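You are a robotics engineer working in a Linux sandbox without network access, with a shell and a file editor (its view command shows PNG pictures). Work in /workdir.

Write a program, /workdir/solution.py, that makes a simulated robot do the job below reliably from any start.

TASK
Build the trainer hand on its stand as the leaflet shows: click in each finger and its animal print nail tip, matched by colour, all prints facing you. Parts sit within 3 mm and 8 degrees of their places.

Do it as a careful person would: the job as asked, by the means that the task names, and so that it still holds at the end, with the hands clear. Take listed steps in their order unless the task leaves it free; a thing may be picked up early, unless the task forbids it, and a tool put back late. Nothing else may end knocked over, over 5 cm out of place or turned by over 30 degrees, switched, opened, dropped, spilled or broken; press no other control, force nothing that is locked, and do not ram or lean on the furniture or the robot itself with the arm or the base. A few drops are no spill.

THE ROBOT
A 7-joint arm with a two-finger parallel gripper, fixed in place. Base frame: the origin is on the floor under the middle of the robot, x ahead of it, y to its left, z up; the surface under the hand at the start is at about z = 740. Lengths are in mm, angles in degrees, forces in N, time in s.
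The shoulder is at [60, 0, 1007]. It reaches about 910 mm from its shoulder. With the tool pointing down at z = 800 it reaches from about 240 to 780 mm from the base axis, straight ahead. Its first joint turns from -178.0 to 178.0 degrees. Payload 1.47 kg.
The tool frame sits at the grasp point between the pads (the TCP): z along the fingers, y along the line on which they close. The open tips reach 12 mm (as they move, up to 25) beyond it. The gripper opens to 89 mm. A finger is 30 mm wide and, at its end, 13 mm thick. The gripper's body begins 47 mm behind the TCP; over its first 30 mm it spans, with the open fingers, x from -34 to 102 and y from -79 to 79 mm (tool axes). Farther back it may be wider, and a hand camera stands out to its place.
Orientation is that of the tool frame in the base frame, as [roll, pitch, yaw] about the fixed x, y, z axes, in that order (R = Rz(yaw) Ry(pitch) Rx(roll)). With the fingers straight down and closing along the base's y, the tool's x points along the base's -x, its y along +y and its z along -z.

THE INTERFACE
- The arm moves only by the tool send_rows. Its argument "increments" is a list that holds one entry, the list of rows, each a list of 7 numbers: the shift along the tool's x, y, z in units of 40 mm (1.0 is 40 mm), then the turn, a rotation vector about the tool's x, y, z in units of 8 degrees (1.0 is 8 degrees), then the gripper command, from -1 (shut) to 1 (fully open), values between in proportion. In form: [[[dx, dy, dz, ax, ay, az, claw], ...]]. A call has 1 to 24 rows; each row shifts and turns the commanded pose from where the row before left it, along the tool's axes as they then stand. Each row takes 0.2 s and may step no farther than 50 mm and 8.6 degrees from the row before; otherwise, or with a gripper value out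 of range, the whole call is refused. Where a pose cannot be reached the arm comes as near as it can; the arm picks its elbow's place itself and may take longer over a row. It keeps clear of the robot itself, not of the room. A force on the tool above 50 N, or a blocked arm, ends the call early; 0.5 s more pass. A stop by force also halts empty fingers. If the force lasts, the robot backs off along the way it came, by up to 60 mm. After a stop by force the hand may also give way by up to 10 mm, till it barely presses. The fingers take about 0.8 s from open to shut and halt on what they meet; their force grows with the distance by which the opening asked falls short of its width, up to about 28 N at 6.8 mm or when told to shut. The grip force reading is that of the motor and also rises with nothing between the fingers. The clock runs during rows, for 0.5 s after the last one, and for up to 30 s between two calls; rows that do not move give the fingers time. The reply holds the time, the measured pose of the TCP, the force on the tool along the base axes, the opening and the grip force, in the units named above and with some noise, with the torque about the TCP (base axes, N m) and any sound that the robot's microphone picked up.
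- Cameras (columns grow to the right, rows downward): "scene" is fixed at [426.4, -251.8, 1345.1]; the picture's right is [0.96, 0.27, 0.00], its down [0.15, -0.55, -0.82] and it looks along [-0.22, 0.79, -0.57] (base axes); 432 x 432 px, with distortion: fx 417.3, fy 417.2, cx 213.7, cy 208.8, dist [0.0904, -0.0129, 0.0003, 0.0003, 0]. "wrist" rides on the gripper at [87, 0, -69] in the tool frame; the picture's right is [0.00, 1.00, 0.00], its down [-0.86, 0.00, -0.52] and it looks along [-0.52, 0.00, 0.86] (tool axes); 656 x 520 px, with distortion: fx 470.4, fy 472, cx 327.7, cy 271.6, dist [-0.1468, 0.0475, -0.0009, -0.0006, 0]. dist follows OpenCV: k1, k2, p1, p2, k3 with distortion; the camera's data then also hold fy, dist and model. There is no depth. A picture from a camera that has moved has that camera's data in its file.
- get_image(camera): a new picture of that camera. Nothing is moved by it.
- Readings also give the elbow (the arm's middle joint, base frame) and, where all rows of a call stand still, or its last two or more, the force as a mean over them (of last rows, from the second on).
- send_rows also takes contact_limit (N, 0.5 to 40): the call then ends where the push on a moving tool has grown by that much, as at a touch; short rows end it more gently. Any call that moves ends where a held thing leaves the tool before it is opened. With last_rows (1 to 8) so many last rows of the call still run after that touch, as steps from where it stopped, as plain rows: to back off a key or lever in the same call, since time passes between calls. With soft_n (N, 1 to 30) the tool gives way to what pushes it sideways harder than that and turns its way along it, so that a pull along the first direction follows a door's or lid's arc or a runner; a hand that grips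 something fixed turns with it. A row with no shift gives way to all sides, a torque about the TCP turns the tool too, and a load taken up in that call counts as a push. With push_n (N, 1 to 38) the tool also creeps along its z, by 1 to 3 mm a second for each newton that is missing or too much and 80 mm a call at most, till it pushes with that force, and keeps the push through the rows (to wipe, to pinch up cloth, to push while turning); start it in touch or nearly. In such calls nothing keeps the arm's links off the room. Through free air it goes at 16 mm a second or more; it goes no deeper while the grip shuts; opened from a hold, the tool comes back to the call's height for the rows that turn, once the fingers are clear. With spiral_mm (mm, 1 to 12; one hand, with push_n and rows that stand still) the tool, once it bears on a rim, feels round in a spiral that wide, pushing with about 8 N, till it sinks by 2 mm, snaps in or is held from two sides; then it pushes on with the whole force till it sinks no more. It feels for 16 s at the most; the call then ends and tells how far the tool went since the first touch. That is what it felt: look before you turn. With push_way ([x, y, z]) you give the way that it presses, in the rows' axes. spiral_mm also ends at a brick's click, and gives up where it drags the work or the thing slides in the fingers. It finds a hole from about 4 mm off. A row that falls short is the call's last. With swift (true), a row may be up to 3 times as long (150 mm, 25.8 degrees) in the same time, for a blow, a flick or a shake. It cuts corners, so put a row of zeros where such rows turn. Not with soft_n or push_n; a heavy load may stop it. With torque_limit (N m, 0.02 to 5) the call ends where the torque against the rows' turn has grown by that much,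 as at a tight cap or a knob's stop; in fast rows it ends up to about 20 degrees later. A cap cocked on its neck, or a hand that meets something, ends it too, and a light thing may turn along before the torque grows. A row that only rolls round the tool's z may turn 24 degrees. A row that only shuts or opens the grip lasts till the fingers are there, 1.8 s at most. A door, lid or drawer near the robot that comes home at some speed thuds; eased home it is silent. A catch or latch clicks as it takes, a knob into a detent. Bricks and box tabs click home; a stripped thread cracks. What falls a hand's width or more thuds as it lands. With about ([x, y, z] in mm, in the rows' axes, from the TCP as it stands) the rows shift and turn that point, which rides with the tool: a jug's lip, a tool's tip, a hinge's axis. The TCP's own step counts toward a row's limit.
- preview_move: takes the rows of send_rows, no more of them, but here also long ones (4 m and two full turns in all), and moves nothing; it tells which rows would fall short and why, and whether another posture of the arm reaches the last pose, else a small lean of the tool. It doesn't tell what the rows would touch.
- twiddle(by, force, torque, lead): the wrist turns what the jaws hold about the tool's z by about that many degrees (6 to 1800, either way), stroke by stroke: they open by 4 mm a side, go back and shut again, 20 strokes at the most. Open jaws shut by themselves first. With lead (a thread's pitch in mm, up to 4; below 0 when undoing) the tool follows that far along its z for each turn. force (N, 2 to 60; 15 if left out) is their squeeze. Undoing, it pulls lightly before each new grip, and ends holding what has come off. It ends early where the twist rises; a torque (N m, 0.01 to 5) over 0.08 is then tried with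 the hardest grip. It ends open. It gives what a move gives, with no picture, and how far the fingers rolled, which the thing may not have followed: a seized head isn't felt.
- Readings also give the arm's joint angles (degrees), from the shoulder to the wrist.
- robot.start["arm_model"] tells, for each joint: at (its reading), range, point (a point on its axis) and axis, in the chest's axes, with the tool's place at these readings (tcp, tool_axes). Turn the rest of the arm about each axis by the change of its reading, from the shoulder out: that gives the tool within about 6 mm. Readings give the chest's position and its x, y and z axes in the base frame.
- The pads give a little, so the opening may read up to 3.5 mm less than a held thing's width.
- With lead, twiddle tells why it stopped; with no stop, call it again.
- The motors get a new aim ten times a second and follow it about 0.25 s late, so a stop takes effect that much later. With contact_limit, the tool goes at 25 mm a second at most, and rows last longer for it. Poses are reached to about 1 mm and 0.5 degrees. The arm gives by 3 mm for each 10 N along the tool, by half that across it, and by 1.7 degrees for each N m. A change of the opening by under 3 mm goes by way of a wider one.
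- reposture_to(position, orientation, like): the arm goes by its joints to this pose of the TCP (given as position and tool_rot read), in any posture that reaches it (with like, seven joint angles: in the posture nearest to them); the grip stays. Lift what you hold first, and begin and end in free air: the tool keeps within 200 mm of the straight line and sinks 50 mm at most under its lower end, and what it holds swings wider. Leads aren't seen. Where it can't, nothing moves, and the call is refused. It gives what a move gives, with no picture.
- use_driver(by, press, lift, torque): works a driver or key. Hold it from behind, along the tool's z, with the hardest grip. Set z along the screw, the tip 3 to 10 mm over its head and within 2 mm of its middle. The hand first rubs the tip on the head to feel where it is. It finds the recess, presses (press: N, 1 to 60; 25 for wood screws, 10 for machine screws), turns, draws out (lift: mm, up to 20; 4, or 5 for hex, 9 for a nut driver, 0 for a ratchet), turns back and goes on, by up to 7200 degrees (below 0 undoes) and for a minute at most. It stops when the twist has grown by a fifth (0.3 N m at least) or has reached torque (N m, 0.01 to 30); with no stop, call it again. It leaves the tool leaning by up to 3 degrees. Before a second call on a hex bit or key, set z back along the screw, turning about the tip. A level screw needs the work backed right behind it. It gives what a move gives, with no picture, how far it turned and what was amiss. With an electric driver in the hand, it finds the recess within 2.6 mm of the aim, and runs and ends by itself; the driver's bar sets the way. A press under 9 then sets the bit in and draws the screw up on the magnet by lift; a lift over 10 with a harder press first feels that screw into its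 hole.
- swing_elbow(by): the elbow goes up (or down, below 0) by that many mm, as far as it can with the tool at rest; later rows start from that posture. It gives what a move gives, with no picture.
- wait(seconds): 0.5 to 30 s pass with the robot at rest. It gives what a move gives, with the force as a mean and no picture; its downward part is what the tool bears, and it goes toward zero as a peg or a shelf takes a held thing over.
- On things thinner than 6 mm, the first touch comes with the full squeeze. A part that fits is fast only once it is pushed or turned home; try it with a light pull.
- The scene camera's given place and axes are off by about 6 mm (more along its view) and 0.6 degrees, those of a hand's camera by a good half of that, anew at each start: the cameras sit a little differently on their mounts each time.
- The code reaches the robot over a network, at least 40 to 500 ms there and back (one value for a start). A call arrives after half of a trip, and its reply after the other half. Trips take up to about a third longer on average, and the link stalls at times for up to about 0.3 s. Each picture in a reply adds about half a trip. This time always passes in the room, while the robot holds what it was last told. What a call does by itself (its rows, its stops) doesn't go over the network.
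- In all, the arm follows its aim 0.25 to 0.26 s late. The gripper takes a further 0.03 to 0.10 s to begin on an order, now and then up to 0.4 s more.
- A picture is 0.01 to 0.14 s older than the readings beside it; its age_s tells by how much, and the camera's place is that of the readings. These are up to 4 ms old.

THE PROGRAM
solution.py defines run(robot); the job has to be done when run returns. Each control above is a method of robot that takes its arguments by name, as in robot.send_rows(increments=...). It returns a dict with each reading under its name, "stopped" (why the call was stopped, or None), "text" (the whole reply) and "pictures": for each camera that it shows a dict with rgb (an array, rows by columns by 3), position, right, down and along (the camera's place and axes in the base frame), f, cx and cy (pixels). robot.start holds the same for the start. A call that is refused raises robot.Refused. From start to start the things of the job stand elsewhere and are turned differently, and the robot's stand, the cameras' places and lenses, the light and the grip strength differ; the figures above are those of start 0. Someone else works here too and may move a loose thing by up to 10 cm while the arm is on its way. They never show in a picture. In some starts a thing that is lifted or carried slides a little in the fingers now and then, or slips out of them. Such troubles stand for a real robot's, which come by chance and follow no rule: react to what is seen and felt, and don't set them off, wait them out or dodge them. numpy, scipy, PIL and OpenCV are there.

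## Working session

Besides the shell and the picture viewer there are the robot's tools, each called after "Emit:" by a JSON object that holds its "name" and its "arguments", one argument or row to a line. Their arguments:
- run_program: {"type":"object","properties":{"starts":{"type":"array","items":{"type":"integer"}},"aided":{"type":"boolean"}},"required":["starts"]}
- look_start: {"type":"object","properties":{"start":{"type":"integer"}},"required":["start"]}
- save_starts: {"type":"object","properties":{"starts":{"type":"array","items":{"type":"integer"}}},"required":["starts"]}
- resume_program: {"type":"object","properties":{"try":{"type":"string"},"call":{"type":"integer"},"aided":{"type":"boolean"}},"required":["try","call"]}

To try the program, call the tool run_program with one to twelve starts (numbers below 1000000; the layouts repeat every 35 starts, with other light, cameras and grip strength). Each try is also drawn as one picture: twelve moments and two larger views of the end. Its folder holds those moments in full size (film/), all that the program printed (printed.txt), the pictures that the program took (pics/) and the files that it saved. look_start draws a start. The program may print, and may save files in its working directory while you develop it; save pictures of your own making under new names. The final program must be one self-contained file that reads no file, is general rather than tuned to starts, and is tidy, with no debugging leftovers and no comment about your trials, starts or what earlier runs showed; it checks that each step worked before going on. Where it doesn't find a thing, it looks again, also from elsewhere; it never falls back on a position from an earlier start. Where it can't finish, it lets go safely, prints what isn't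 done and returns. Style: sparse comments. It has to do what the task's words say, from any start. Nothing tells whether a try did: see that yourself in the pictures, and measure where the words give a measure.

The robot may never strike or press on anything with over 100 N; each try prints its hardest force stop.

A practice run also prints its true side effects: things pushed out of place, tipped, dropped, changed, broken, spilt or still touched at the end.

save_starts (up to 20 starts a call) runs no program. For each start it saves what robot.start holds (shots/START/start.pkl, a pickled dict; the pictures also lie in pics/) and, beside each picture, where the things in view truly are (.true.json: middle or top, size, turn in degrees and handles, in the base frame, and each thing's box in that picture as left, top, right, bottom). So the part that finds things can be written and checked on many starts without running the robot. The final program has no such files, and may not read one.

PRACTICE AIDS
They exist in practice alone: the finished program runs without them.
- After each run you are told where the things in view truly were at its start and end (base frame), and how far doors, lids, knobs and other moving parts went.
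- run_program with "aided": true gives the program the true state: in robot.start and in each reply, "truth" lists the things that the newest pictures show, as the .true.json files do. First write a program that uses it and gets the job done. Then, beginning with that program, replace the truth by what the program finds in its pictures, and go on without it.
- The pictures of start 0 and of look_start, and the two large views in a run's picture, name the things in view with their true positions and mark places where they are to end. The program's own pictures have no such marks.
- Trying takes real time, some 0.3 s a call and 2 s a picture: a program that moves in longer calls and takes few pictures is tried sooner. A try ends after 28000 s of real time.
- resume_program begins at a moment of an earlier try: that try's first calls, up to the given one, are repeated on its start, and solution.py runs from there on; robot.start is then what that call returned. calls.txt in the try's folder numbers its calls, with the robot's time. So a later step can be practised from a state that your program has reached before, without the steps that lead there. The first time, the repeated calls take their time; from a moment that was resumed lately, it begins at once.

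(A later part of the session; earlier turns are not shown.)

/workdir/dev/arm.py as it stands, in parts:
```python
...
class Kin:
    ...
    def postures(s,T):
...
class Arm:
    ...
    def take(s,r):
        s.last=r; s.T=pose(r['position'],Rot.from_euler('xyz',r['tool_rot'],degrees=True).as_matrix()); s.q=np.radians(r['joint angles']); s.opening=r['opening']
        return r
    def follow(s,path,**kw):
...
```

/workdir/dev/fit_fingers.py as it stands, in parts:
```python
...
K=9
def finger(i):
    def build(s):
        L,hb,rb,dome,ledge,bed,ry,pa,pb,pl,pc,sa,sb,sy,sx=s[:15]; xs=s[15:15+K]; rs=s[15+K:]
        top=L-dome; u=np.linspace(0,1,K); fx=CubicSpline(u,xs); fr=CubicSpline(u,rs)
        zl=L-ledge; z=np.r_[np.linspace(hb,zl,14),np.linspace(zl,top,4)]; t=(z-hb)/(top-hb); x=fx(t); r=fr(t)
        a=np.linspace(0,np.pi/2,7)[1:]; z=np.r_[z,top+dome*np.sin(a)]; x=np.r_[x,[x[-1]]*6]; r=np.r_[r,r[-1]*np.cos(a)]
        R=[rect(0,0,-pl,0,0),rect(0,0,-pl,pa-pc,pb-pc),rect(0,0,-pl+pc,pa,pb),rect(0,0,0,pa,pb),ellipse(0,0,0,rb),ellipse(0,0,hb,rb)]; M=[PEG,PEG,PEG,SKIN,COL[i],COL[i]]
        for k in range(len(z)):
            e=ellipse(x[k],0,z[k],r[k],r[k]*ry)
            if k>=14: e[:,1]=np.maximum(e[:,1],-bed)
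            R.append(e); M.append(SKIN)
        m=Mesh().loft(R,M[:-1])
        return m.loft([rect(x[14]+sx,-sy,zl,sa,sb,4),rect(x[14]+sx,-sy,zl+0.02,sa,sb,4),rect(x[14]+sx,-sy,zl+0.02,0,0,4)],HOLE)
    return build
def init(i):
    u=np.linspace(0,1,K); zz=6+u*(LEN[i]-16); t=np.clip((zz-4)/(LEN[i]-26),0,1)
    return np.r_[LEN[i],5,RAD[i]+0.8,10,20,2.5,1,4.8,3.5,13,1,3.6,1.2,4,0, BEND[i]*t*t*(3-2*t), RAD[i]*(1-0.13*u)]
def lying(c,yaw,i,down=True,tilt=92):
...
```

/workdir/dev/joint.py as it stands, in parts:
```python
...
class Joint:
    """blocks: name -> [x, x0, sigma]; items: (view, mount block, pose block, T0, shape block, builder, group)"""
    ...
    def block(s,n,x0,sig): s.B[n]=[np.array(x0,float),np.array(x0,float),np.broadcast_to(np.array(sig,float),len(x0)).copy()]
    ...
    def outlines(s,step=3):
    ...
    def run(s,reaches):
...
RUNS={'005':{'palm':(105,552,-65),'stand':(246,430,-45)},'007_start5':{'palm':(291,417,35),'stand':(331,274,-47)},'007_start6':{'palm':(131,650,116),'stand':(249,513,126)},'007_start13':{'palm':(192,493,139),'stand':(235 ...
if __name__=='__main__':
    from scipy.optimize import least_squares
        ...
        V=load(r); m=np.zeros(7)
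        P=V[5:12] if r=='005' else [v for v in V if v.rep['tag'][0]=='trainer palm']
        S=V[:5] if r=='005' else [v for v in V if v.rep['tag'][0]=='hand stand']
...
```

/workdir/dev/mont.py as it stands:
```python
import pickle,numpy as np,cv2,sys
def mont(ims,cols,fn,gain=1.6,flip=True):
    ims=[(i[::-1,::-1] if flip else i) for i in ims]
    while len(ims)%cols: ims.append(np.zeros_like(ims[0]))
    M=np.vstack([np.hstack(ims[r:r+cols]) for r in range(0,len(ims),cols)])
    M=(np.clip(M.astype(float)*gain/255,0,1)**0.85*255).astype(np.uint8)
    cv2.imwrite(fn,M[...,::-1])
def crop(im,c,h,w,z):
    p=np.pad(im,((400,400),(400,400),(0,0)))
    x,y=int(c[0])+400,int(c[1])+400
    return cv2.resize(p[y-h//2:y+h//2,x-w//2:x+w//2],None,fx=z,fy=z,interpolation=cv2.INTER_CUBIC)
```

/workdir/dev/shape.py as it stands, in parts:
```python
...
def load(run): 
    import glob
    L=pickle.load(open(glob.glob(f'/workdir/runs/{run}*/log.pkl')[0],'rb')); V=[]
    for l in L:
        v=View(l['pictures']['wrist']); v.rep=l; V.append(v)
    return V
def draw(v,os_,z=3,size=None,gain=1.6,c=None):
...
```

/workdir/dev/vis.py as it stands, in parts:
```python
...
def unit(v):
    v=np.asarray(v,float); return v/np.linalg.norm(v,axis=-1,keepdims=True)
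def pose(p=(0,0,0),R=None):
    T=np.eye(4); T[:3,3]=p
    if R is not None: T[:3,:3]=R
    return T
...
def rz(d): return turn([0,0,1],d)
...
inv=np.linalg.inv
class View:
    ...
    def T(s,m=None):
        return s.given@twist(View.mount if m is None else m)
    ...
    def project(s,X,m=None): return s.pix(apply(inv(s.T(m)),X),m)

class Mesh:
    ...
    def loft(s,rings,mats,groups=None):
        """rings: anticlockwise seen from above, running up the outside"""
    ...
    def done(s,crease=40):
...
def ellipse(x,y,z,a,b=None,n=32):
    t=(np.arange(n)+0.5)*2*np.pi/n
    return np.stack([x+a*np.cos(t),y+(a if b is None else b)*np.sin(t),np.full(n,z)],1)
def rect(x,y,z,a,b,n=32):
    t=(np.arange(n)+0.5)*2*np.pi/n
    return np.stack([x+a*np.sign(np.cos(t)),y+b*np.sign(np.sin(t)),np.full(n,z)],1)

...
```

View /tmp/a.png

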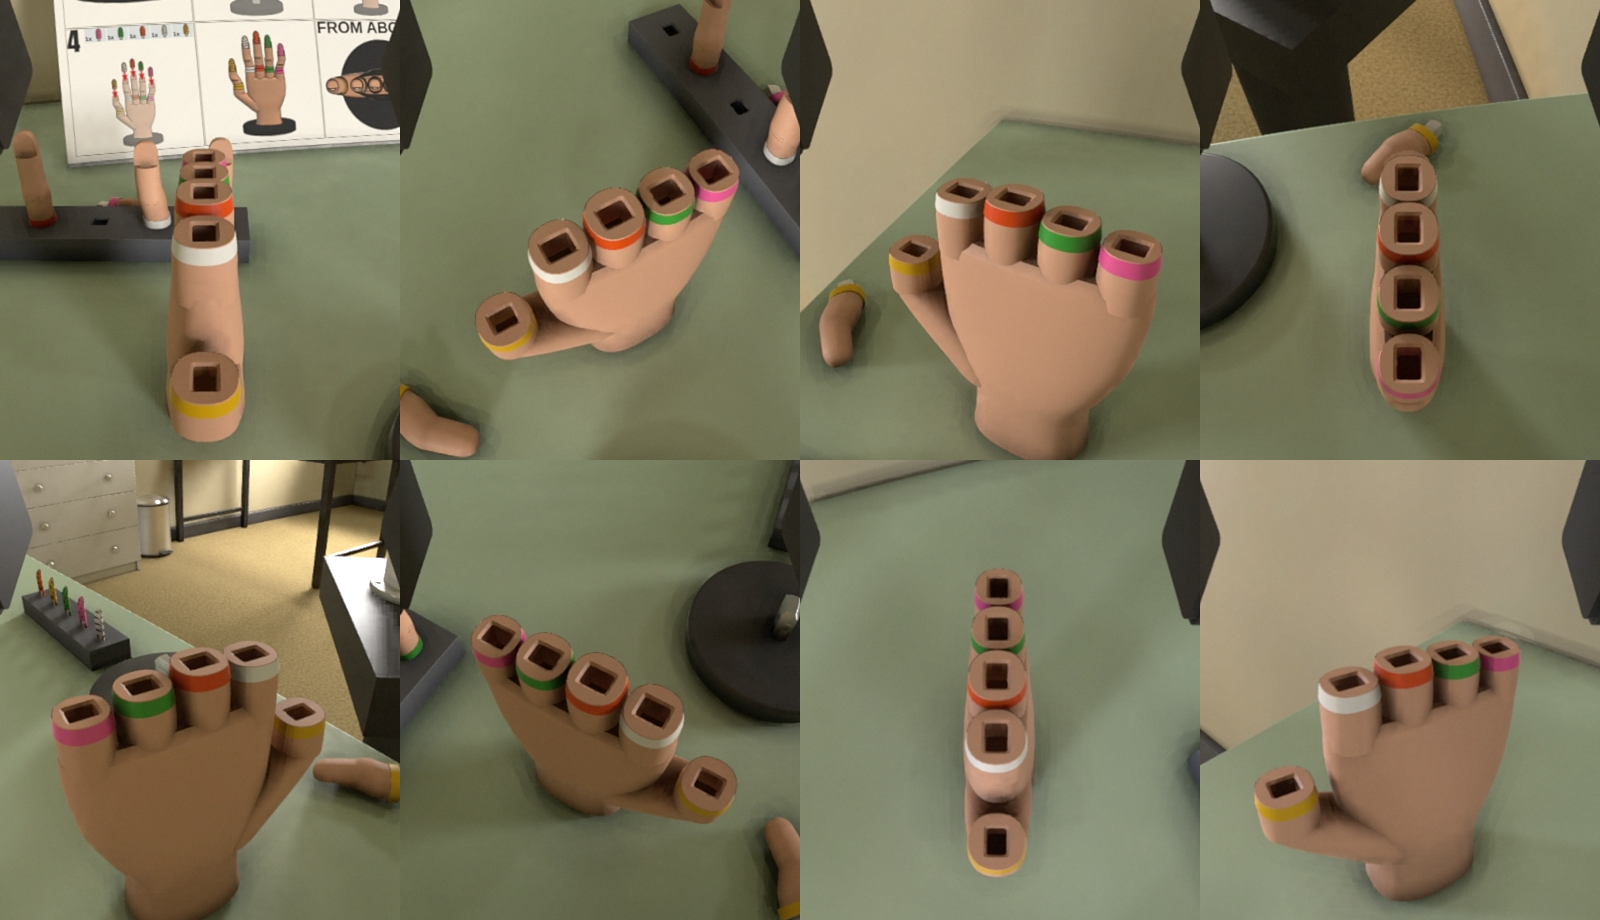

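```bash
cd /workdir/dev; cat > fit_palm.py <<'E'
from joint import *
from scipy.interpolate import PchipInterpolator as PI
CAL=pickle.load(open('cal.pkl','rb'))
ZS=np.array([0,10,20,30,40,55,70,85,100.])
def ring(x,z,a,b,p,n=32):
    t=(np.arange(n)+0.5)*2*np.pi/n; c,s=np.cos(t),np.sin(t)
    return np.stack([x+a*np.sign(c)*abs(c)**p,b*np.sign(s)*abs(s)**p,np.full(n,z)],1)
def rod(A,B,ra,rb):
    w=unit(np.subtract(B,A)); v=np.array([0,1.,0]); u=np.cross(v,w); R=np.stack([u,v,w],1)
    return [ellipse(0,0,0,ra)@R.T+A,ellipse(0,0,0,rb)@R.T+B]
def whole(s):
    k=len(ZS); xs,A,B,P=s[:4*k].reshape(4,k); top,x0,z0,r0,x1,z1,r1,zb=s[4*k:]
    z=ZS.copy(); z[-1]=top
    m=Mesh(); S=CAL['palm']
    m.loft([ring(xs[0],0,0,0,1)]+[ring(*a) for a in zip(xs,z,A,B,P)]+[ring(xs[-1],top,0,0,1)],SKIN)
    m.loft(rod([x0,0,z0],[x1,0,z1],r0,r1),SKIN)
    h2,a,b,ch,cd=S[15:20]
    for i,col in enumerate((YELLOW,WHITE,ORANGE,GREEN,PINK)):
        x,z,r=S[i],S[5+i],S[10+i]; lo=zb if i==0 else 92
        m.loft([ellipse(x,0,lo,0),ellipse(x,0,lo,r),ellipse(x,0,z-h2,r),ellipse(x,0,z,r),rect(x,0,z,a+ch,b+ch),rect(x,0,z-cd,a,b),rect(x,0,z-2,a,b),rect(x,0,z-13,a,b),rect(x,0,z-13,0,0)],[SKIN,SKIN,col,SKIN,SKIN,HOLE,HOLE,HOLE],[0,0,0,0,0,0,-1,-1])
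    return m
if __name__=='__main__':
    Jn=Joint(); k=len(ZS)
    x0=np.r_[[0,0,0,1,3,6,10,13,13],[27,27,27,28,32,38,42,43,42],[20,19,18,17,16,15,14,13,11],[1]*5,[.9,.8,.7,.7],102,-15,38,13,-47,68,10,66]
    Jn.block('body',x0,np.r_[[4]*k,[4]*k,[2]*k,[.2]*k,3,4,4,2,3,3,2,3])
    for o,c in ((0,.5),(k,.3),(2*k,1),(3*k,20)):
        for j in range(k-2): Jn.smooth.append(('body',[o+j,o+j+1,o+j+2],np.array([1,-2,1])*c))
    for r,t in RUNS.items():
        V=load(r); P=V[5:12] if r=='005' else [v for v in V if v.rep['tag'][0]=='trainer palm']
        Jn.block('m'+r,CAL['m'+r],0); Jn.block('p'+r,CAL['p'+r],0)
        for v in P: Jn.items.append((v,'m'+r,'p'+r,pose([*t['palm'][:2],740],rz(t['palm'][2])),'body',whole))
    Jn.run((14,14,10,10,8,8,6,6,4,4,3,2,2))
    x=Jn.B['body'][0]; print(x[:4*k].reshape(4,k),x[4*k:]); print(Jn.sd['body'][:4*k].reshape(4,k)); print([CAL['p'+r] for r in RUNS]); print(CAL['palm'])
    pickle.dump(x,open('body.pkl','wb'))
    O=Jn.outlines()
    mont([draw(Jn.items[k][0],[O[k]],1,(380,440),1.5) for k in (7,8,9,11,14,18,20,23)],4,'/tmp/a.png',1)
E
time /tmp/py fit_palm.py
```

```text
median 0.39937543869002823
[[13.49 13.01 11.96 10.44 11.26 12.84 13.57 13.6  13.45]
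 [29.54 27.83 29.12 30.92 35.23 40.31 43.39 44.93 44.56]
 [21.56 20.47 19.8  19.31 18.74 17.67 16.03 13.89  9.06]
 [ 0.75  0.77  0.77  0.77  0.76  0.77  0.77  0.76  0.79]] [103.9  -14.5   41.15  16.98 -48.52  67.07  13.11  62.52]
[[0.06 0.36 0.35 0.3  0.59 0.22 0.07 0.05 0.07]
 [0.08 0.54 0.44 0.6  0.61 0.25 0.09 0.06 0.08]
 [0.06 0.58 0.63 0.51 0.28 0.12 0.22 0.16 0.04]
 [0.01 0.03 0.04 0.04 0.03 0.01 0.02 0.01 0.02]]
[array([ 0.01, -0.53,  0.12,  0.  ,  0.  ,  0.01]), array([0.28, 1.46, 0.34, 0.  , 0.  , 0.12]), array([ 0.32,  0.54,  0.56,  0.  ,  0.  , -0.41]), array([-1.15,  0.41,  0.67,  0.  ,  0.  , -0.09])]
[-48.8  -19.61   2.5   24.6   46.76  83.62 121.   124.   120.96 117.98  11.29  10.2   10.4   10.16   9.73   6.86   5.13   3.91   1.     1.  ]
real	0m26.578s
user	0m25.760s
sys	0m0.897s
```

View /tmp/a.png

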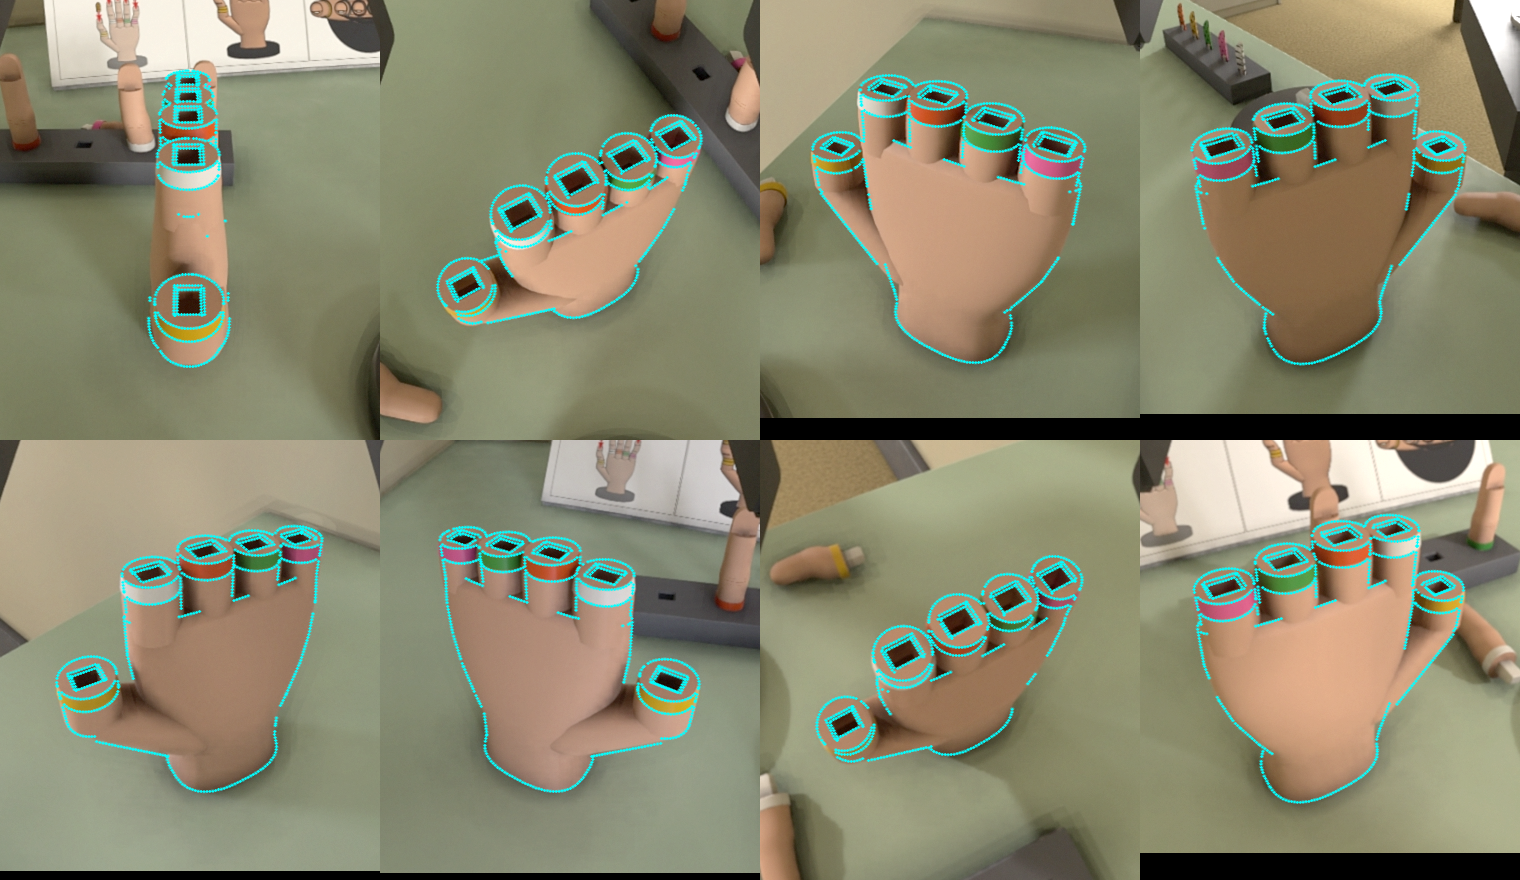

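```bash
cd /workdir/dev; sed -i 's/return np.r_\[LEN\[i\],5,RAD\[i\]+0.8,10,20,2.5,1,4.8,3.5,13,1,3.6,1.2,4,0,/return np.r_[LEN[i]+1,6,RAD[i]+0.8,9,18,2.6,1,4.5,3.4,13,1,3.7,1.25,4.2,0,/' fit_fingers.py
python3 - <<'E'
s=open('fit_fingers.py').read()
s=s.replace("def finger(i):","def finger(i,peg=True):").replace("m=Mesh().loft(R,M[:-1])","m=Mesh().loft(R,M[:-1],[0 if peg or k>3 else -1 for k in range(len(M)-1)])")
open('fit_fingers.py','w').write(s)
E
time /tmp/py fit_fingers.py
cat > /tmp/t.py <<'E'
from shape import *
CAL=pickle.load(open('cal.pkl','rb'))
ims=[]
for r,ks,c in (('005',range(12,18),(422,262,772)),('007_start6',range(26,30),(393,323,772)),('007_start5',range(24,26),(450,148,772))):
    V=load(r); View.mount=CAL['m'+r]
    for k in ks:
        u=V[k].project(np.array(c,float)); ims.append(crop(V[k].rgb,u,160,130,2.4))
mont(ims,6,'/tmp/b.png',1.6)
E
/tmp/py /tmp/t.py
```

```text
[('thumb', 18), ('index', 16), ('middle', 4), ('ring', 7), ('little', 14)]
median 0.4317419553509642
thumb [50.54  5.95 11.27  9.59 17.47  2.63  0.99  4.49  3.52 13.06  1.09  3.7   1.25  4.2   0.  ] 
    [-1.21 -3.44 -5.54 -7.74 -9.12 -9.41 -9.39 -9.35 -9.29] [11.06 11.01 11.29 10.7   9.58  8.96  8.87  8.72  8.55]
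index [65.75  5.97 10.11 11.17 17.75  2.82  0.97  4.41  3.39 13.07  0.94  3.75  1.26  4.37  0.09] 
    [-0.24 -1.51 -2.41 -3.65 -4.39 -4.71 -4.76 -4.77 -4.72] [10.4   9.74 10.31  9.91  9.17  8.94  8.77  8.6   8.22]
middle [73.4   7.3  10.26  8.51 17.77  2.72  0.97  4.5   3.4  13.    1.    3.79  1.28  4.29 -0.25] 
    [ 0.   -0.21 -0.46 -0.65 -0.79 -0.86 -0.97 -0.86 -0.89] [10.23 10.02 10.32  9.86  9.17  9.    8.74  8.64  8.13]
ring [67.24  6.48  9.96  9.15 17.73  2.6   0.98  4.47  3.37 12.96  1.04  3.79  1.41  4.04 -0.03] 
    [0.33 0.64 1.04 1.4  1.69 1.88 1.91 1.93 1.89] [ 9.65  9.57 10.04  9.53  8.88  8.87  8.73  8.59  8.11]
little [50.61  6.07  9.41  8.14 17.2   2.75  0.96  4.56  3.34 13.08  1.11  3.64  1.3   4.01  0.1 ] 
    [1.37 2.81 4.43 6.22 7.34 7.61 7.51 7.54 7.52] [9.19 9.67 9.75 9.   9.08 8.95 8.77 8.59 8.23]
005ring [-0.47  0.65 -0.13  0.26 -0.05 -0.15]
005middle [0. 0. 0. 0. 0. 0.]
005thumb [-1.21 -0.79  0.83  1.27  3.43  0.46]
005index [-1.06  0.37  0.29 -1.74 -3.76  0.75]
005little [-0.   -0.29 -0.04  8.91 -5.5   0.23]
007_start5index [-0.95  0.37  0.31 -0.01 -0.01 -0.28]
007_start5middle [ 0.13 -0.42 -0.03  0.03 -0.04  0.55]
007_start5ring [ 0.2  -0.33  0.08  0.11 -0.22 -0.63]
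007_start5thumb [-1.07 -0.36  1.47  6.86  0.5  -0.78]
007_start6little [ 0.24 -0.31  0.36  0.08 -0.08 -0.57]
007_start6middle [ 1.09 -0.92  0.08  0.12 -0.11  0.74]
007_start6ring [-0.18  0.35  0.09  0.02 -0.24 -0.24]
007_start6index [ 1.2   0.46  0.56 -2.92  5.14  0.29]
007_start13thumb [-1.1   0.05  1.95  5.11 -4.55 -0.73]
007_start13index [ 0.45 -1.2  -0.73  2.25  2.81 -0.04]
007_start13little [ 0.56 -0.38  0.58  3.33 -1.76 -0.22]
real	0m24.897s
user	0m26.101s
sys	0m1.108s
```

View /tmp/b.png

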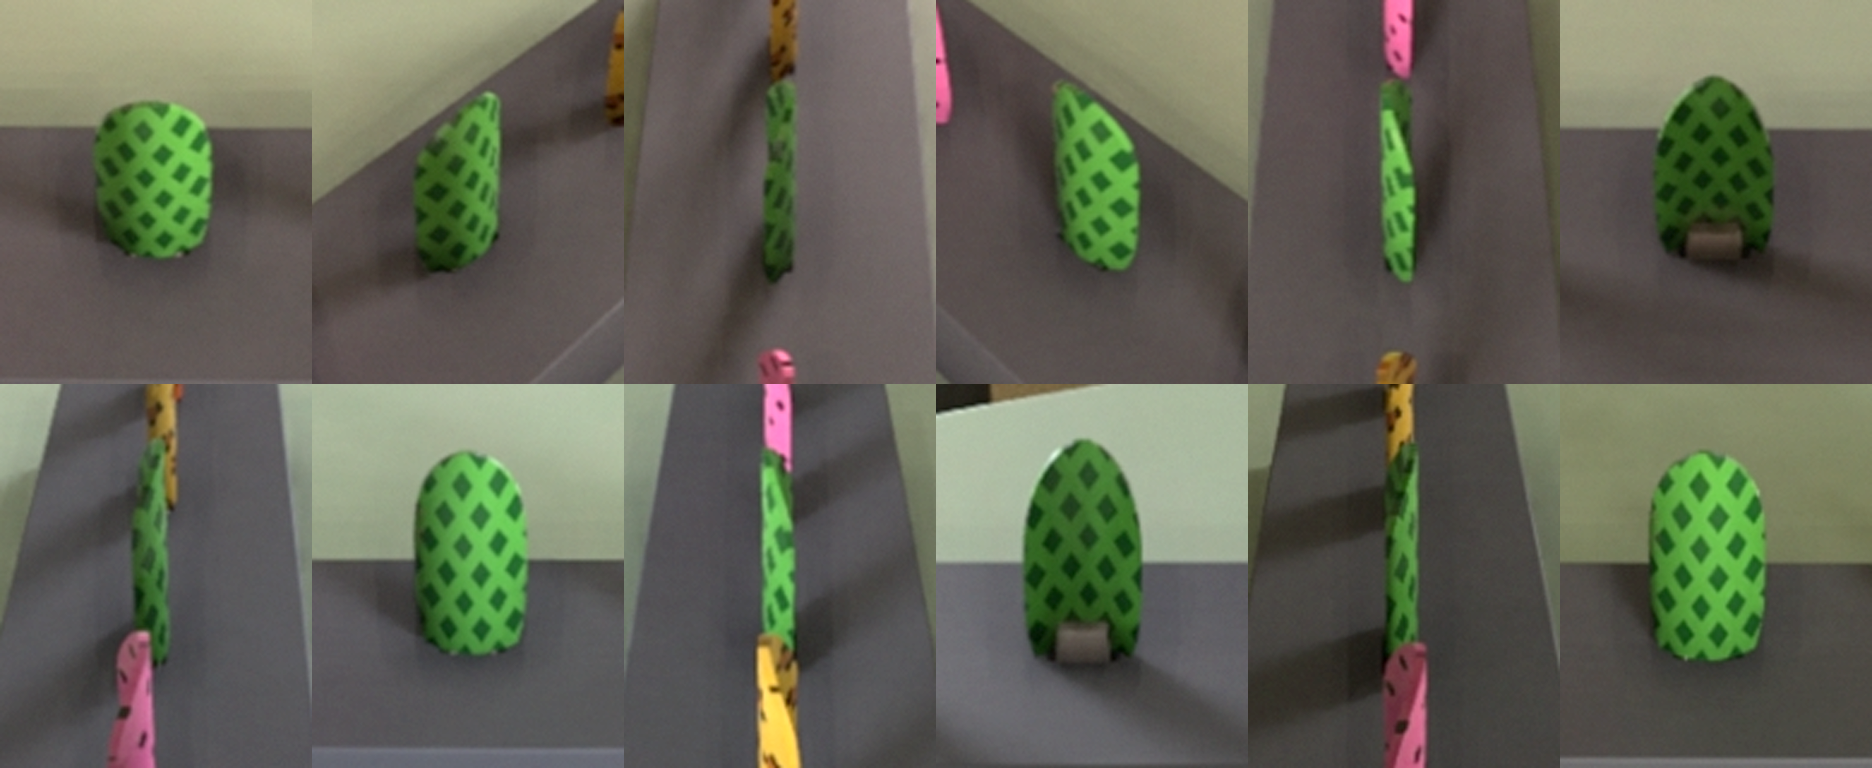

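```bash
cd /workdir/dev; cat > fit_nail.py <<'E'
from joint import *
CAL=pickle.load(open('cal.pkl','rb'))
NZ=np.array([0,.1,.25,.45,.62,.76,.87,.95,.99,1])
def nail(s):
    L,y0,c,th,lean,ta,tb,tz=s[:8]; W=s[8:]; u=np.linspace(-1,1,9); R=[]
    for z,w in zip(NZ*L,W):
        x=u*w; y=y0+c*x*x/49+lean*(z/L)**2
        R.append(np.c_[np.r_[x,x[::-1]],np.r_[y,y[::-1]+th],np.full(18,z)])
    cap=lambda r:(r+r[::-1])/2
    m=Mesh().loft([cap(R[0])]+R+[cap(R[-1])],GREEN).loft([rect(0,0,0,ta,tb,4),rect(0,0,tz,ta,tb,4),rect(0,0,tz,0,0,4)],PEG)
    d=m.done; m.done=lambda:d(170)
    return m
def holder(s):
    a,b,h,c=s
    return Mesh().loft([rect(0,0,0,a,b,4),rect(0,0,h-c,a,b,4),rect(0,0,h,a-c,b-c,4),rect(0,0,h,0,0,4)],DARK)
if __name__=='__main__':
    Jn=Joint(); Jn.block('nail',np.r_[29,-2,2.4,1.4,0,3.2,1,5, 6,6.6,7,7,6.6,5.7,4.4,2.8,1.3,.5],np.r_[.5,1,1,.5,1,.5,.3,1,[.5]*10])
    Jn.block('h',[85,20,20,.02],[1,1,1,0])
    for r,ks,c,yaw in (('005',range(12,18),(422,262),-85),('007_start6',range(26,30),(393,323),-67),('007_start5',range(24,28),(450,148),-47)):
        V=load(r); View.mount=CAL['m'+r]; Jn.block('m'+r,CAL['m'+r],[.3,.3,.3,.1,.1,.1,0])
        Jn.block('h'+r,np.zeros(6),[1,1,0,0,0,1])
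        for k in ks: Jn.items.append((V[k],'m'+r,'h'+r,pose([*c,740],rz(yaw)),'h',holder))
        for j in (-1,0,1):
            Jn.block(f'{r}n{j}',np.zeros(6),[1,1,.1,1,1,2])
            for k in ks: Jn.items.append((V[k],'m'+r,f'{r}n{j}',pose(np.r_[c,760]+rz(yaw)@[35.5*j,0,0],rz(yaw)),'nail',nail))
    Jn.run((6,6,4,4,3,3,2,2,2))
    for k,b in Jn.B.items(): print(k,b[0])
    print(Jn.sd['nail'])
    O=Jn.outlines()
    mont([draw(it[0],[o],2.2,(130,160),1.5) for it,o in zip(Jn.items,O) if it[2][-2:]=='n0'][:12],6,'/tmp/a.png',1)
E
time /tmp/py fit_nail.py
```

```text
median 0.2527546084176503
nail [29.16 -1.94  3.07  0.86  0.23  3.25  1.02  5.5   6.09  6.72  6.93  6.92  6.8   6.29  4.95  3.25  1.48  0.49]
h [85.44 19.89 19.94  0.02]
m005 [-1.13  1.54 -9.22 -0.07 -0.18 -0.2   0.  ]
h005 [ 0.12  0.34  0.    0.    0.   -0.07]
005n-1 [-0.21  0.15  0.01  0.34 -0.2  -0.34]
005n0 [-0.15  0.16 -0.02  0.39 -0.39  0.12]
005n1 [-0.28  0.08  0.05  0.05 -0.47  0.8 ]
m007_start6 [-3.55  0.86  0.6   0.01  0.08 -0.16  0.  ]
h007_start6 [ 0.81 -0.39  0.    0.    0.   -0.1 ]
007_start6n-1 [ 0.42 -0.56 -0.03  0.35  0.02  0.34]
007_start6n0 [ 0.33 -0.61  0.01  0.24 -0.01  0.3 ]
007_start6n1 [ 0.45 -0.73  0.01 -0.3  -0.64 -0.04]
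m007_start5 [ 0.69 -0.51  4.06  0.05  0.38  0.14  0.  ]
h007_start5 [-0.23  1.04  0.    0.    0.    0.12]
007_start5n-1 [-0.4   0.52  0.06  0.42 -0.43 -0.88]
007_start5n0 [-0.56  0.56  0.05  0.01 -0.17  0.06]
007_start5n1 [-0.49  0.75  0.01  0.11 -0.22 -0.38]
[0.09 0.23 0.04 0.04 0.11 0.09 0.21 0.34 0.07 0.05 0.04 0.03 0.03 0.04 0.05 0.09 0.18 0.37]
real	0m10.123s
user	0m10.497s
sys	0m0.698s
```

View /tmp/a.png

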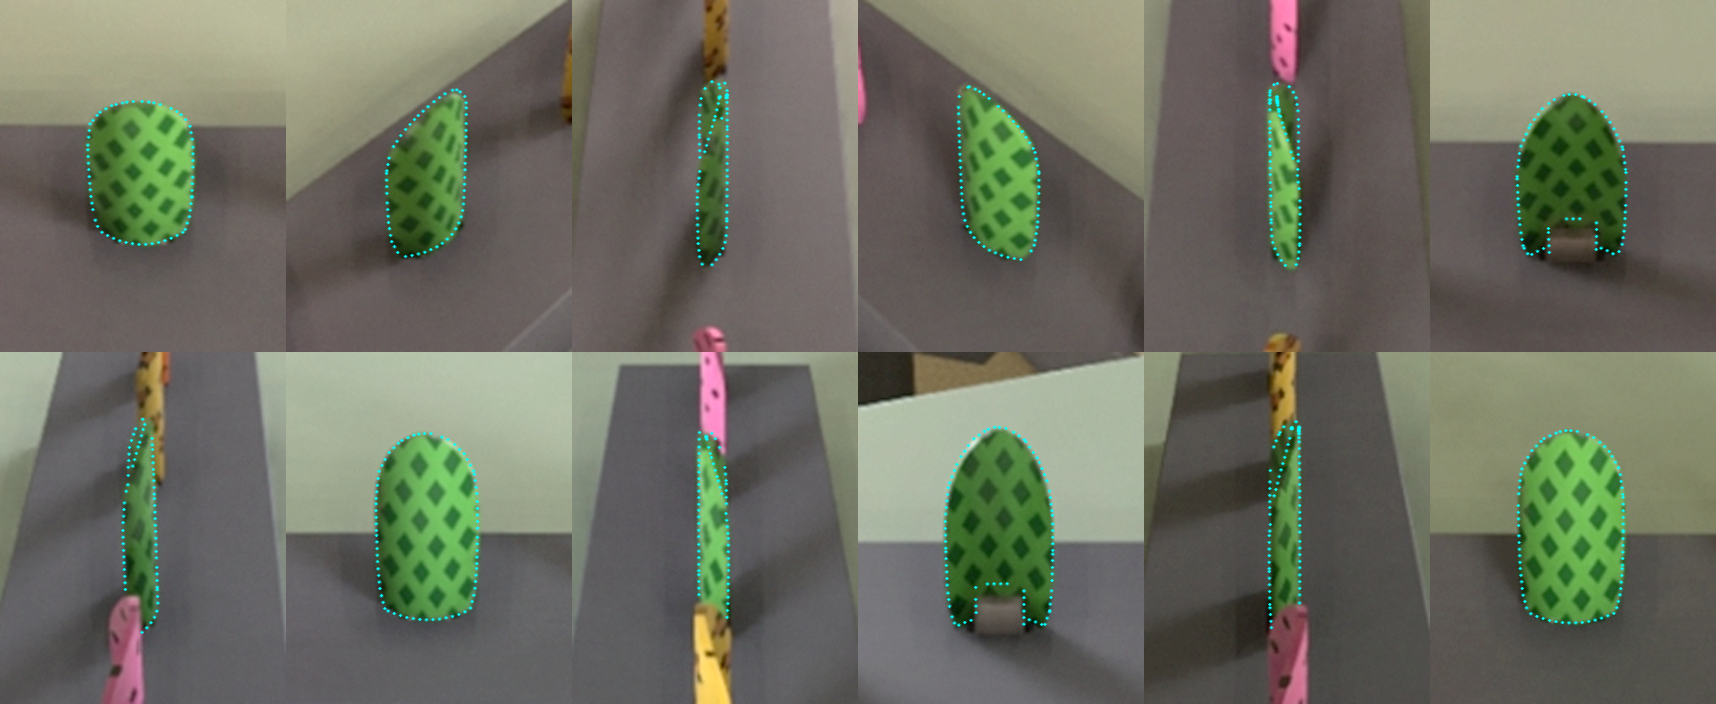

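```bash
cd /workdir/dev; cat > exp1.py <<'E'
from arm import *
import pickle
def run(robot):
    A=Arm(robot); L=[]
    G=pose([300,400,960],rz(135+180)@np.diag([-1.,1,-1])); G=pose([300,400,960],rz(-45)@np.diag([-1.,1,-1]))
    q=A.kin.postures(G)[0]
    r=A.take(robot.reposture_to(position=list(G[:3,3]),orientation=list(Rot.from_matrix(G[:3,:3]).as_euler('xyz',degrees=True)),like=list(np.degrees(q))))
    print(np.degrees(q).round(1),r['text'])
    r=A.take(robot.wait(seconds=1)); print(r['text']); A.aim=G.copy()
    def step(d,tag,n=1):
        A.follow([A.aim@pose(np.array(d,float))]+[A.aim@pose(np.array(d,float))]*(n-1)); a=A.T.copy()
        A.take(robot.wait(seconds=0.6)); L.append((tag,A.aim.copy(),a,A.T.copy(),A.last['joint angles']))
    for ax in range(3):
        for k in range(12): step(np.eye(3)[ax]*0.2,ax)
        for k in range(12): step(-np.eye(3)[ax]*0.2,ax)
    rng=np.random.default_rng(0)
    for k in range(12):
        d=rng.normal(size=3)*.4; step([0,0,-6],'up'); step(d+[0,0,6],'dn')
    for k in range(12):
        d=rng.normal(size=3)*.4; step([0,0,-1],'s'); 
    pickle.dump((G,L),open('log.pkl','wb'))
E
cat > ../solution.py <<'E'
import sys; sys.path.insert(0,'/workdir/dev')
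from exp1 import run
E
```

```text
(no output)
```

Emit:
{"name": "run_program", "arguments": {
  "starts": [1],
  "aided": true
}}

```text
start 1: the program ran to its end; ended at 274 s after 218 calls; force stops 0; side effects: none; picture: runs/008_start1/film.png
truly, at the start (base frame, mm): hand stand middle [246.0, 430.0, 761.0], turned -45.0 degrees; trainer palm middle [105.0, 552.0, 802.0], turned -65.0 degrees; trainer thumb middle [138.0, 389.0, 750.0], turned 142.0 degrees; leopard nail tip middle [425.0, 227.0, 771.0], turned -85.0 degrees; trainer index finger middle [337.0, 477.0, 750.0], turned -53.0 degrees; zebra nail tip middle [416.0, 332.0, 771.0], turned -85.0 degrees; trainer middle finger middle [299.0, 643.0, 789.0], turned -45.0 degrees; tiger nail tip middle [428.0, 192.0, 771.0], turned -85.0 degrees; trainer ring finger middle [393.0, 549.0, 786.0], turned -45.0 degrees; snake nail tip middle [422.0, 262.0, 771.0], turned -85.0 degrees; trainer little finger middle [294.0, 509.0, 749.0], turned 48.0 degrees; cheetah nail tip middle [419.0, 297.0, 771.0], turned -85.0 degrees; finger holder middle [330.0, 612.0, 750.0], turned -45.0 degrees; trainer hand leaflet middle [434.0, 711.0, 873.0], turned -46.0 degrees
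truly, at the end (base frame, mm): hand stand middle [246.0, 430.0, 761.0], turned -45.0 degrees; trainer palm middle [105.0, 552.0, 802.0], turned -65.0 degrees; trainer thumb middle [138.0, 389.0, 750.0], turned 142.0 degrees; leopard nail tip middle [425.0, 227.0, 771.0], turned -85.0 degrees; trainer index finger middle [337.0, 477.0, 750.0], turned -53.0 degrees; zebra nail tip middle [416.0, 332.0, 771.0], turned -85.0 degrees; tiger nail tip middle [428.0, 192.0, 771.0], turned -85.0 degrees; trainer ring finger middle [393.0, 549.0, 786.0], turned -45.0 degrees; snake nail tip middle [422.0, 262.0, 771.0], turned -85.0 degrees; trainer little finger middle [294.0, 509.0, 749.0], turned 48.0 degrees; cheetah nail tip middle [419.0, 297.0, 771.0], turned -85.0 degrees; tip holder middle [422.0, 262.0, 750.0], turned -85.0 degrees; finger holder middle [330.0, 612.0, 750.0], turned -45.0 degrees; trainer hand leaflet middle [434.0, 711.0, 873.0], turned -46.0 degrees
[ 5.900e+01 -1.000e-01 -0.000e+00  1.183e+02 -0.000e+00  6.190e+01
 -7.600e+01] clock: 2.2
position: [299.2, 401.1, 960.2]
tool_rot: [179.9, 0.1, 135.0]
force: [-0.4, 0.7, 0.8]
moment: [-0.03, 0.03, -0.01]
opening: 89.0
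gripper_force: 0.1
joint angles: [70.1, -0.1, -10.9, 118.2, -0.2, 61.8, -75.7]
elbow: [84.5, 44.0, 1299.9]
chest position: [-0.2, 0.2, 1006.9]
chest axes: [[1.0, 0.0, 0.0], [0.0, 1.0, 0.0], [0.0, 0.0, 1.0]]
clock: 4.1
position: [299.4, 401.1, 960.1]
tool_rot: [179.9, 0.1, 135.0]
force: [-0.9, -0.4, 0.0]
mean force: [0.2, -0.03, -0.3]
moment: [-0.04, -0.01, 0.0]
opening: 89.0
gripper_force: 0.1
joint angles: [70.1, 0.0, -10.9, 118.2, -0.2, 61.8, -75.7]
elbow: [84.5, 44.0, 1299.9]
chest position: [-0.2, 0.2, 1006.9]
chest axes: [[1.0, 0.0, 0.0], [0.0, 1.0, 0.0], [0.0, 0.0, 1.0]]
```

```bash
cd /workdir/dev; cat > /tmp/t.py <<'E'
from arm import *
import pickle
np.set_printoptions(suppress=True,precision=1,linewidth=200)
G,L=pickle.load(open('/workdir/runs/008_start1/log.pkl','rb'))
for k,(tag,aim,a,b,q) in enumerate(L):
    if isinstance(tag,int) and k%2: continue
    f=lambda T:(inv(G)@T)[:3,3]
    print(tag,f(aim),f(a)-f(aim),f(b)-f(aim),q if k%6==0 else '')
E
/tmp/py /tmp/t.py
```

```text
0 [0.2 0.  0. ] [-0.3 -0.2 -0.2] [-0.1 -0.2 -0.2] [70.0, -0.2, -10.9, 118.3, -0.2, 61.8, -75.8]
0 [0.6 0.  0. ] [-0.5 -0.2 -0.2] [-0.5 -0.2 -0.2] 
0 [1. 0. 0.] [-0.   0.4 -0.1] [-0.1  0.4 -0.1] 
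0 [1.4 0.  0. ] [ 1.2 -0.2 -0.1] [ 1.1 -0.1 -0.2] [70.2, -0.1, -10.8, 118.2, -0.2, 61.8, -75.6]
0 [1.8 0.  0. ] [ 0.7 -0.1 -0.2] [ 0.7 -0.1 -0.2] 
0 [2.2 0.  0. ] [1.2 0.4 0. ] [1.2 0.4 0. ] 
0 [2.2 0.  0. ] [0.1 0.  0.1] [ 0.1 -0.1  0.1] [70.1, -0.1, -10.7, 118.2, -0.2, 61.8, -75.6]
0 [1.8 0.  0. ] [-0.5 -0.6 -0.1] [-0.4 -0.6  0. ] 
0 [1.4 0.  0. ] [-0.3  0.   0.4] [ 0.2 -0.   0.7] 
0 [1. 0. 0.] [-1.1  0.4 -0.6] [-0.9  0.3 -0.5] [69.9, -0.1, -10.8, 118.2, -0.2, 61.8, -75.8]
0 [0.6 0.  0. ] [-0.5  0.3 -0.5] [-0.5  0.3 -0.5] 
0 [0.2 0.  0. ] [-1.  -0.1 -0.5] [-0.9 -0.1 -0.4] 
1 [-0.   0.2  0. ] [ 0.8 -0.8 -0.6] [ 0.6 -0.8 -0.6] [70.0, -0.3, -10.8, 118.4, -0.2, 61.8, -75.7]
1 [-0.   0.6  0. ] [-0.1 -0.5 -0.1] [-0.1 -0.5 -0.2] 
1 [-0.  1.  0.] [-0.6  0.7 -0.5] [-0.5  0.6 -0.5] 
1 [-0.   1.4  0. ] [-0.4  0.3 -0.5] [-0.5  0.2 -0.5] [69.8, 0.1, -10.8, 118.0, -0.1, 61.9, -76.0]
1 [-0.   1.8  0. ] [-0.5 -0.2 -0.5] [-0.4 -0.1 -0.5] 
1 [-0.   2.2  0. ] [-0.1  0.1 -0.7] [-0.1  0.1 -0.7] 
1 [-0.   2.2  0. ] [ 0.7  0.8 -0.8] [ 0.7  0.8 -0.7] [69.8, 0.3, -10.8, 117.7, -0.1, 61.9, -75.9]
1 [-0.   1.8  0. ] [ 0.7  1.2 -0.7] [ 0.7  1.2 -0.7] 
1 [-0.   1.4  0. ] [ 1.2  0.2 -0.6] [ 1.1  0.4 -0.7] 
1 [-0.  1.  0.] [ 1.1  0.8 -0.7] [ 1.1  0.8 -0.7] [69.9, 0.2, -10.7, 117.8, -0.1, 61.9, -75.8]
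1 [-0.   0.6  0. ] [ 0.4  0.1 -0.3] [ 0.4  0.1 -0.3] 
1 [-0.   0.2  0. ] [ 0.7 -0.3 -0.4] [ 0.7 -0.3 -0.4] 
2 [-0.   0.   0.2] [ 0.7 -0.1 -0.6] [ 0.7 -0.1 -0.6] [69.8, -0.2, -10.6, 118.3, -0.2, 61.8, -75.7]
2 [-0.   0.   0.6] [-0.8  0.1  0.1] [-0.8  0.2  0.1] 
2 [-0.  0.  1.] [-0.8  0.2 -0.3] [-0.8  0.2 -0.3] 
2 [-0.   0.   1.4] [-0.1 -0.7  0.2] [-0.1 -0.7  0.2] [69.8, -0.2, -10.7, 118.7, -0.2, 61.5, -75.8]
2 [-0.   0.   1.8] [-0.2 -0.8 -0.2] [-0.1 -0.7 -0.2] 
2 [-0.   0.   2.2] [-0.3 -0.6  0.2] [-0.3 -0.6  0.2] 
2 [-0.   0.   2.2] [-0.3 -0.6  0.2] [-0.3 -0.6  0.2] [69.7, -0.2, -10.6, 118.8, -0.2, 61.3, -75.8]
2 [-0.   0.   1.8] [ 0.6 -0.1  0.8] [ 0.6 -0.1  0.8] 
2 [-0.   0.   1.4] [-0.8  0.3 -0. ] [-0.7  0.3  0.2] 
2 [-0.  0.  1.] [-0.1  0.7 -0.6] [-0.6  0.4  0.1] [69.6, -0.1, -10.6, 118.4, -0.2, 61.6, -75.9]
2 [-0.   0.   0.6] [-0.3  0.4 -0.7] [-0.6  0.6 -0.4] 
2 [-0.   0.   0.2] [-0.2 -0.5  0.1] [-0.2 -0.5  0.1] 
up [-0.  0. -6.] [-0.6  0.4  0. ] [-0.6  0.4  0.1] [69.5, -0.5, -10.5, 117.7, -0.2, 62.7, -75.9]
dn [ 0.1 -0.1  0.3] [-0.8  0.6 -0.1] [-0.8  0.8 -0.5] 
up [ 0.1 -0.1 -5.7] [-0.8  0.5 -0.8] [-0.8  0.3 -0.4] 
dn [ 0.1 -0.3  0.4] [ 0.5 -0.2 -0.2] [ 0.5 -0.  -0.4] 
up [ 0.1 -0.3 -5.6] [-0.   0.8 -0.5] [-0.1  0.5 -0. ] 
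dn [0.6 0.1 0.1] [-0.1 -0.6  0.3] [-0.1 -0.5  0.1] 
up [ 0.6  0.1 -5.9] [ 0.7  0.  -0.8] [ 0.4 -0.2 -0.3] [69.2, -0.4, -10.0, 117.6, -0.2, 62.7, -75.6]
dn [ 0.1 -0.1  0.1] [ 0.2 -0.4 -0.3] [ 0.3 -0.4 -0.7] 
up [ 0.1 -0.1 -5.9] [ 0.3 -0.6 -1.1] [ 0.2 -0.7 -0.9] 
dn [-0.8 -0.2 -0.4] [ 1.1 -1.  -1.7] [ 1.  -1.  -1.9] 
up [-0.8 -0.2 -6.4] [ 0.5  0.2 -1. ] [ 0.5  0.  -0.6] 
dn [-1.1 -0.4 -0.5] [ 0.1 -0.3 -1.4] [ 0.2 -0.2 -1.7] 
up [-1.1 -0.4 -6.5] [-0.6  0.4 -1.3] [-0.6  0.3 -1. ] [68.7, -0.6, -9.7, 117.7, -0.3, 62.9, -76.0]
dn [-1.  -0.  -0.5] [-0.7  0.1 -0.3] [-0.7  0.2 -0.5] 
up [-1.  -0.  -6.5] [-0.2 -0.7 -0.6] [-0.2 -0.7 -0.6] 
dn [-0.4 -0.3 -0.4] [ 0.9 -0.8 -0.6] [ 0.8 -0.7 -0.8] 
up [-0.4 -0.3 -6.4] [-0.4  0.2 -0.4] [-0.1  0.1 -0. ] 
dn [-0.  -0.3 -0.7] [ 0.  -1.  -0.6] [ 0.  -0.9 -0.8] 
up [-0.  -0.3 -6.7] [-0.6  0.5 -0.8] [-0.6  0.3 -0.6] [68.4, -0.6, -9.3, 117.6, -0.3, 62.9, -75.8]
dn [-0.4 -0.4 -0.6] [-0.4 -1.  -1.6] [-0.3 -1.1 -1.5] 
up [-0.4 -0.4 -6.6] [ 0.1 -0.1 -1.3] [ 0.1 -0.3 -1.1] 
dn [-0.8 -0.5 -0.7] [-0.2 -1.1 -0.5] [-0.1 -1.  -0.7] 
up [-0.8 -0.5 -6.7] [-1.2 -1.5 -1. ] [-1.1 -1.5 -0.7] 
dn [-0.6 -0.4 -0.5] [ 0.5 -1.6 -0.1] [ 0.5 -1.5 -0.4] 
s [-0.6 -0.4 -1.5] [-0.  -0.5 -0.2] [ 0.1 -0.5 -0.3] [68.0, -0.5, -8.9, 118.4, -0.2, 62.0, -75.8]
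s [-0.6 -0.4 -2.5] [-1.  -1.  -0.5] [-0.9 -1.  -0.3] 
s [-0.6 -0.4 -3.5] [ 0.1 -0.5 -0.4] [ 0.  -0.6 -0.4] 
s [-0.6 -0.4 -4.5] [ 0.1 -0.3 -0.4] [ 0.2 -0.4 -0.2] 
s [-0.6 -0.4 -5.5] [-0.1 -0.3 -0.5] [-0.1 -0.3 -0.4] 
s [-0.6 -0.4 -6.5] [-0.2 -0.6 -0.2] [-0.2 -0.5 -0.3] 
s [-0.6 -0.4 -7.5] [-0.2 -0.5  0.6] [-0.2 -0.5  0.6] [67.9, -0.7, -8.8, 117.8, -0.3, 62.8, -75.8]
s [-0.6 -0.4 -8.5] [ 0.  -0.4  0.7] [ 0.  -0.4  0.8] 
s [-0.6 -0.4 -9.5] [ 0.1 -0.3 -0.6] [ 0.1 -0.3 -0.4] 
s [ -0.6  -0.4 -10.5] [ 0.  -0.4 -0.4] [ 0.  -0.4 -0.3] 
s [ -0.6  -0.4 -11.5] [-0.7  0.6 -0.5] [-0.7  0.6 -0.4] 
s [ -0.6  -0.4 -12.5] [-0.5  0.2 -0.5] [-0.5  0.2 -0.4] 
```

```bash
mkdir -p /workdir/dev/src; cd /workdir/dev/src
cat > a_geometry.py <<'E'
"""Builds the trainer hand: palm onto the stand, five fingers, five nail tips.

Part frames: x runs from the thumb to the little finger, the prints face -y, z is up.
"""
import cv2
import numpy as np
from numpy.linalg import inv, norm
from scipy.spatial import cKDTree
from scipy.spatial.transform import Rotation

TABLE = 740.0
X, Y, UP = np.eye(3)
CORNERS = np.array([[x, y, z] for x in (-1, 1) for y in (-1, 1) for z in (-1, 1)], float)


class Trouble(Exception):
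    """A step that could not be done."""


# ---------------------------------------------------------------- geometry

def unit(v):
    return v / (norm(v, axis=-1, keepdims=True) + 1e-12)


def pose(p=(0, 0, 0), R=np.eye(3)):
    T = np.eye(4)
    T[:3, :3], T[:3, 3] = R, p
    return T


def turn(axis, degrees):
    return cv2.Rodrigues(np.radians(degrees) * np.asarray(axis, float))[0]


def turn_of(R):
    return Rotation.from_matrix(R[:3, :3]).as_rotvec(degrees=True)


def twist(x):
    return pose(x[:3], turn(x[3:], 1))


def untwist(T):
    return np.r_[T[:3, 3], turn_of(T)]


def apply(T, points):
    return np.asarray(points) @ T[:3, :3].T + T[:3, 3]


def shifted(T, by):
    return pose(T[:3, 3] + by, T[:3, :3])


def upright(p, yaw):
    return pose(p, turn(UP, yaw))


def heading(degrees):
    return turn(UP, degrees)[:, 0]


def bearing(v):
    return float(np.degrees(np.arctan2(v[1], v[0])))


def wrap(degrees):
    return (degrees + 180) % 360 - 180


def angle(A, B):
    return norm(turn_of(A[:3, :3].T @ B[:3, :3]))


def distance(A, B):
    return norm(A[:3, 3] - B[:3, 3])


def between(A, B, step=40, turn_step=8):
    shift, spin = B[:3, 3] - A[:3, 3], turn_of(A[:3, :3].T @ B[:3, :3])
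    n = int(max(norm(shift) / step, norm(spin) / turn_step) - 1e-6) + 1
    return [pose(A[:3, 3] + shift * t, A[:3, :3] @ turn(spin, t)) for t in np.arange(1, n + 1) / n]


def box_cloud(low, high, step):
    axes = [np.linspace(a, b, int((b - a) / step) + 2) for a, b in zip(low, high)]
    grid = np.stack(np.meshgrid(*axes), -1).reshape(-1, 3)
    return grid[(np.isclose(grid, low) | np.isclose(grid, high)).any(1)]


E
cat > /tmp/t.py <<'E'
import pickle,numpy as np
F=pickle.load(open('fing.pkl','rb'))
for n in ['thumb','index','middle','ring','little']:
    s=F[n]; print(s[:15].round(2).tolist()); print('   ',s[15:24].round(1).tolist(),s[24:].round(1).tolist())
print(pickle.load(open('cal.pkl','rb'))['stand'])
E
/tmp/py /tmp/t.py
```

```text
[50.54, 5.95, 11.27, 9.59, 17.47, 2.63, 0.99, 4.49, 3.52, 13.06, 1.09, 3.7, 1.25, 4.2, 0.0]
    [-1.2, -3.4, -5.5, -7.7, -9.1, -9.4, -9.4, -9.4, -9.3] [11.1, 11.0, 11.3, 10.7, 9.6, 9.0, 8.9, 8.7, 8.6]
[65.75, 5.97, 10.11, 11.17, 17.75, 2.82, 0.97, 4.41, 3.39, 13.07, 0.94, 3.75, 1.26, 4.37, 0.09]
    [-0.2, -1.5, -2.4, -3.6, -4.4, -4.7, -4.8, -4.8, -4.7] [10.4, 9.7, 10.3, 9.9, 9.2, 8.9, 8.8, 8.6, 8.2]
[73.4, 7.3, 10.26, 8.51, 17.77, 2.72, 0.97, 4.5, 3.4, 13.0, 1.0, 3.79, 1.28, 4.29, -0.25]
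    [0.0, -0.2, -0.5, -0.6, -0.8, -0.9, -1.0, -0.9, -0.9] [10.2, 10.0, 10.3, 9.9, 9.2, 9.0, 8.7, 8.6, 8.1]
[67.24, 6.48, 9.96, 9.15, 17.73, 2.6, 0.98, 4.47, 3.37, 12.96, 1.04, 3.79, 1.41, 4.04, -0.03]
    [0.3, 0.6, 1.0, 1.4, 1.7, 1.9, 1.9, 1.9, 1.9] [9.7, 9.6, 10.0, 9.5, 8.9, 8.9, 8.7, 8.6, 8.1]
[50.61, 6.07, 9.41, 8.14, 17.2, 2.75, 0.96, 4.56, 3.34, 13.08, 1.11, 3.64, 1.3, 4.01, 0.1]
    [1.4, 2.8, 4.4, 6.2, 7.3, 7.6, 7.5, 7.5, 7.5] [9.2, 9.7, 9.8, 9.0, 9.1, 8.9, 8.8, 8.6, 8.2]
[60.         16.17654395  9.16398567  5.41621009 43.          2.3303188
  1.97504164]
```

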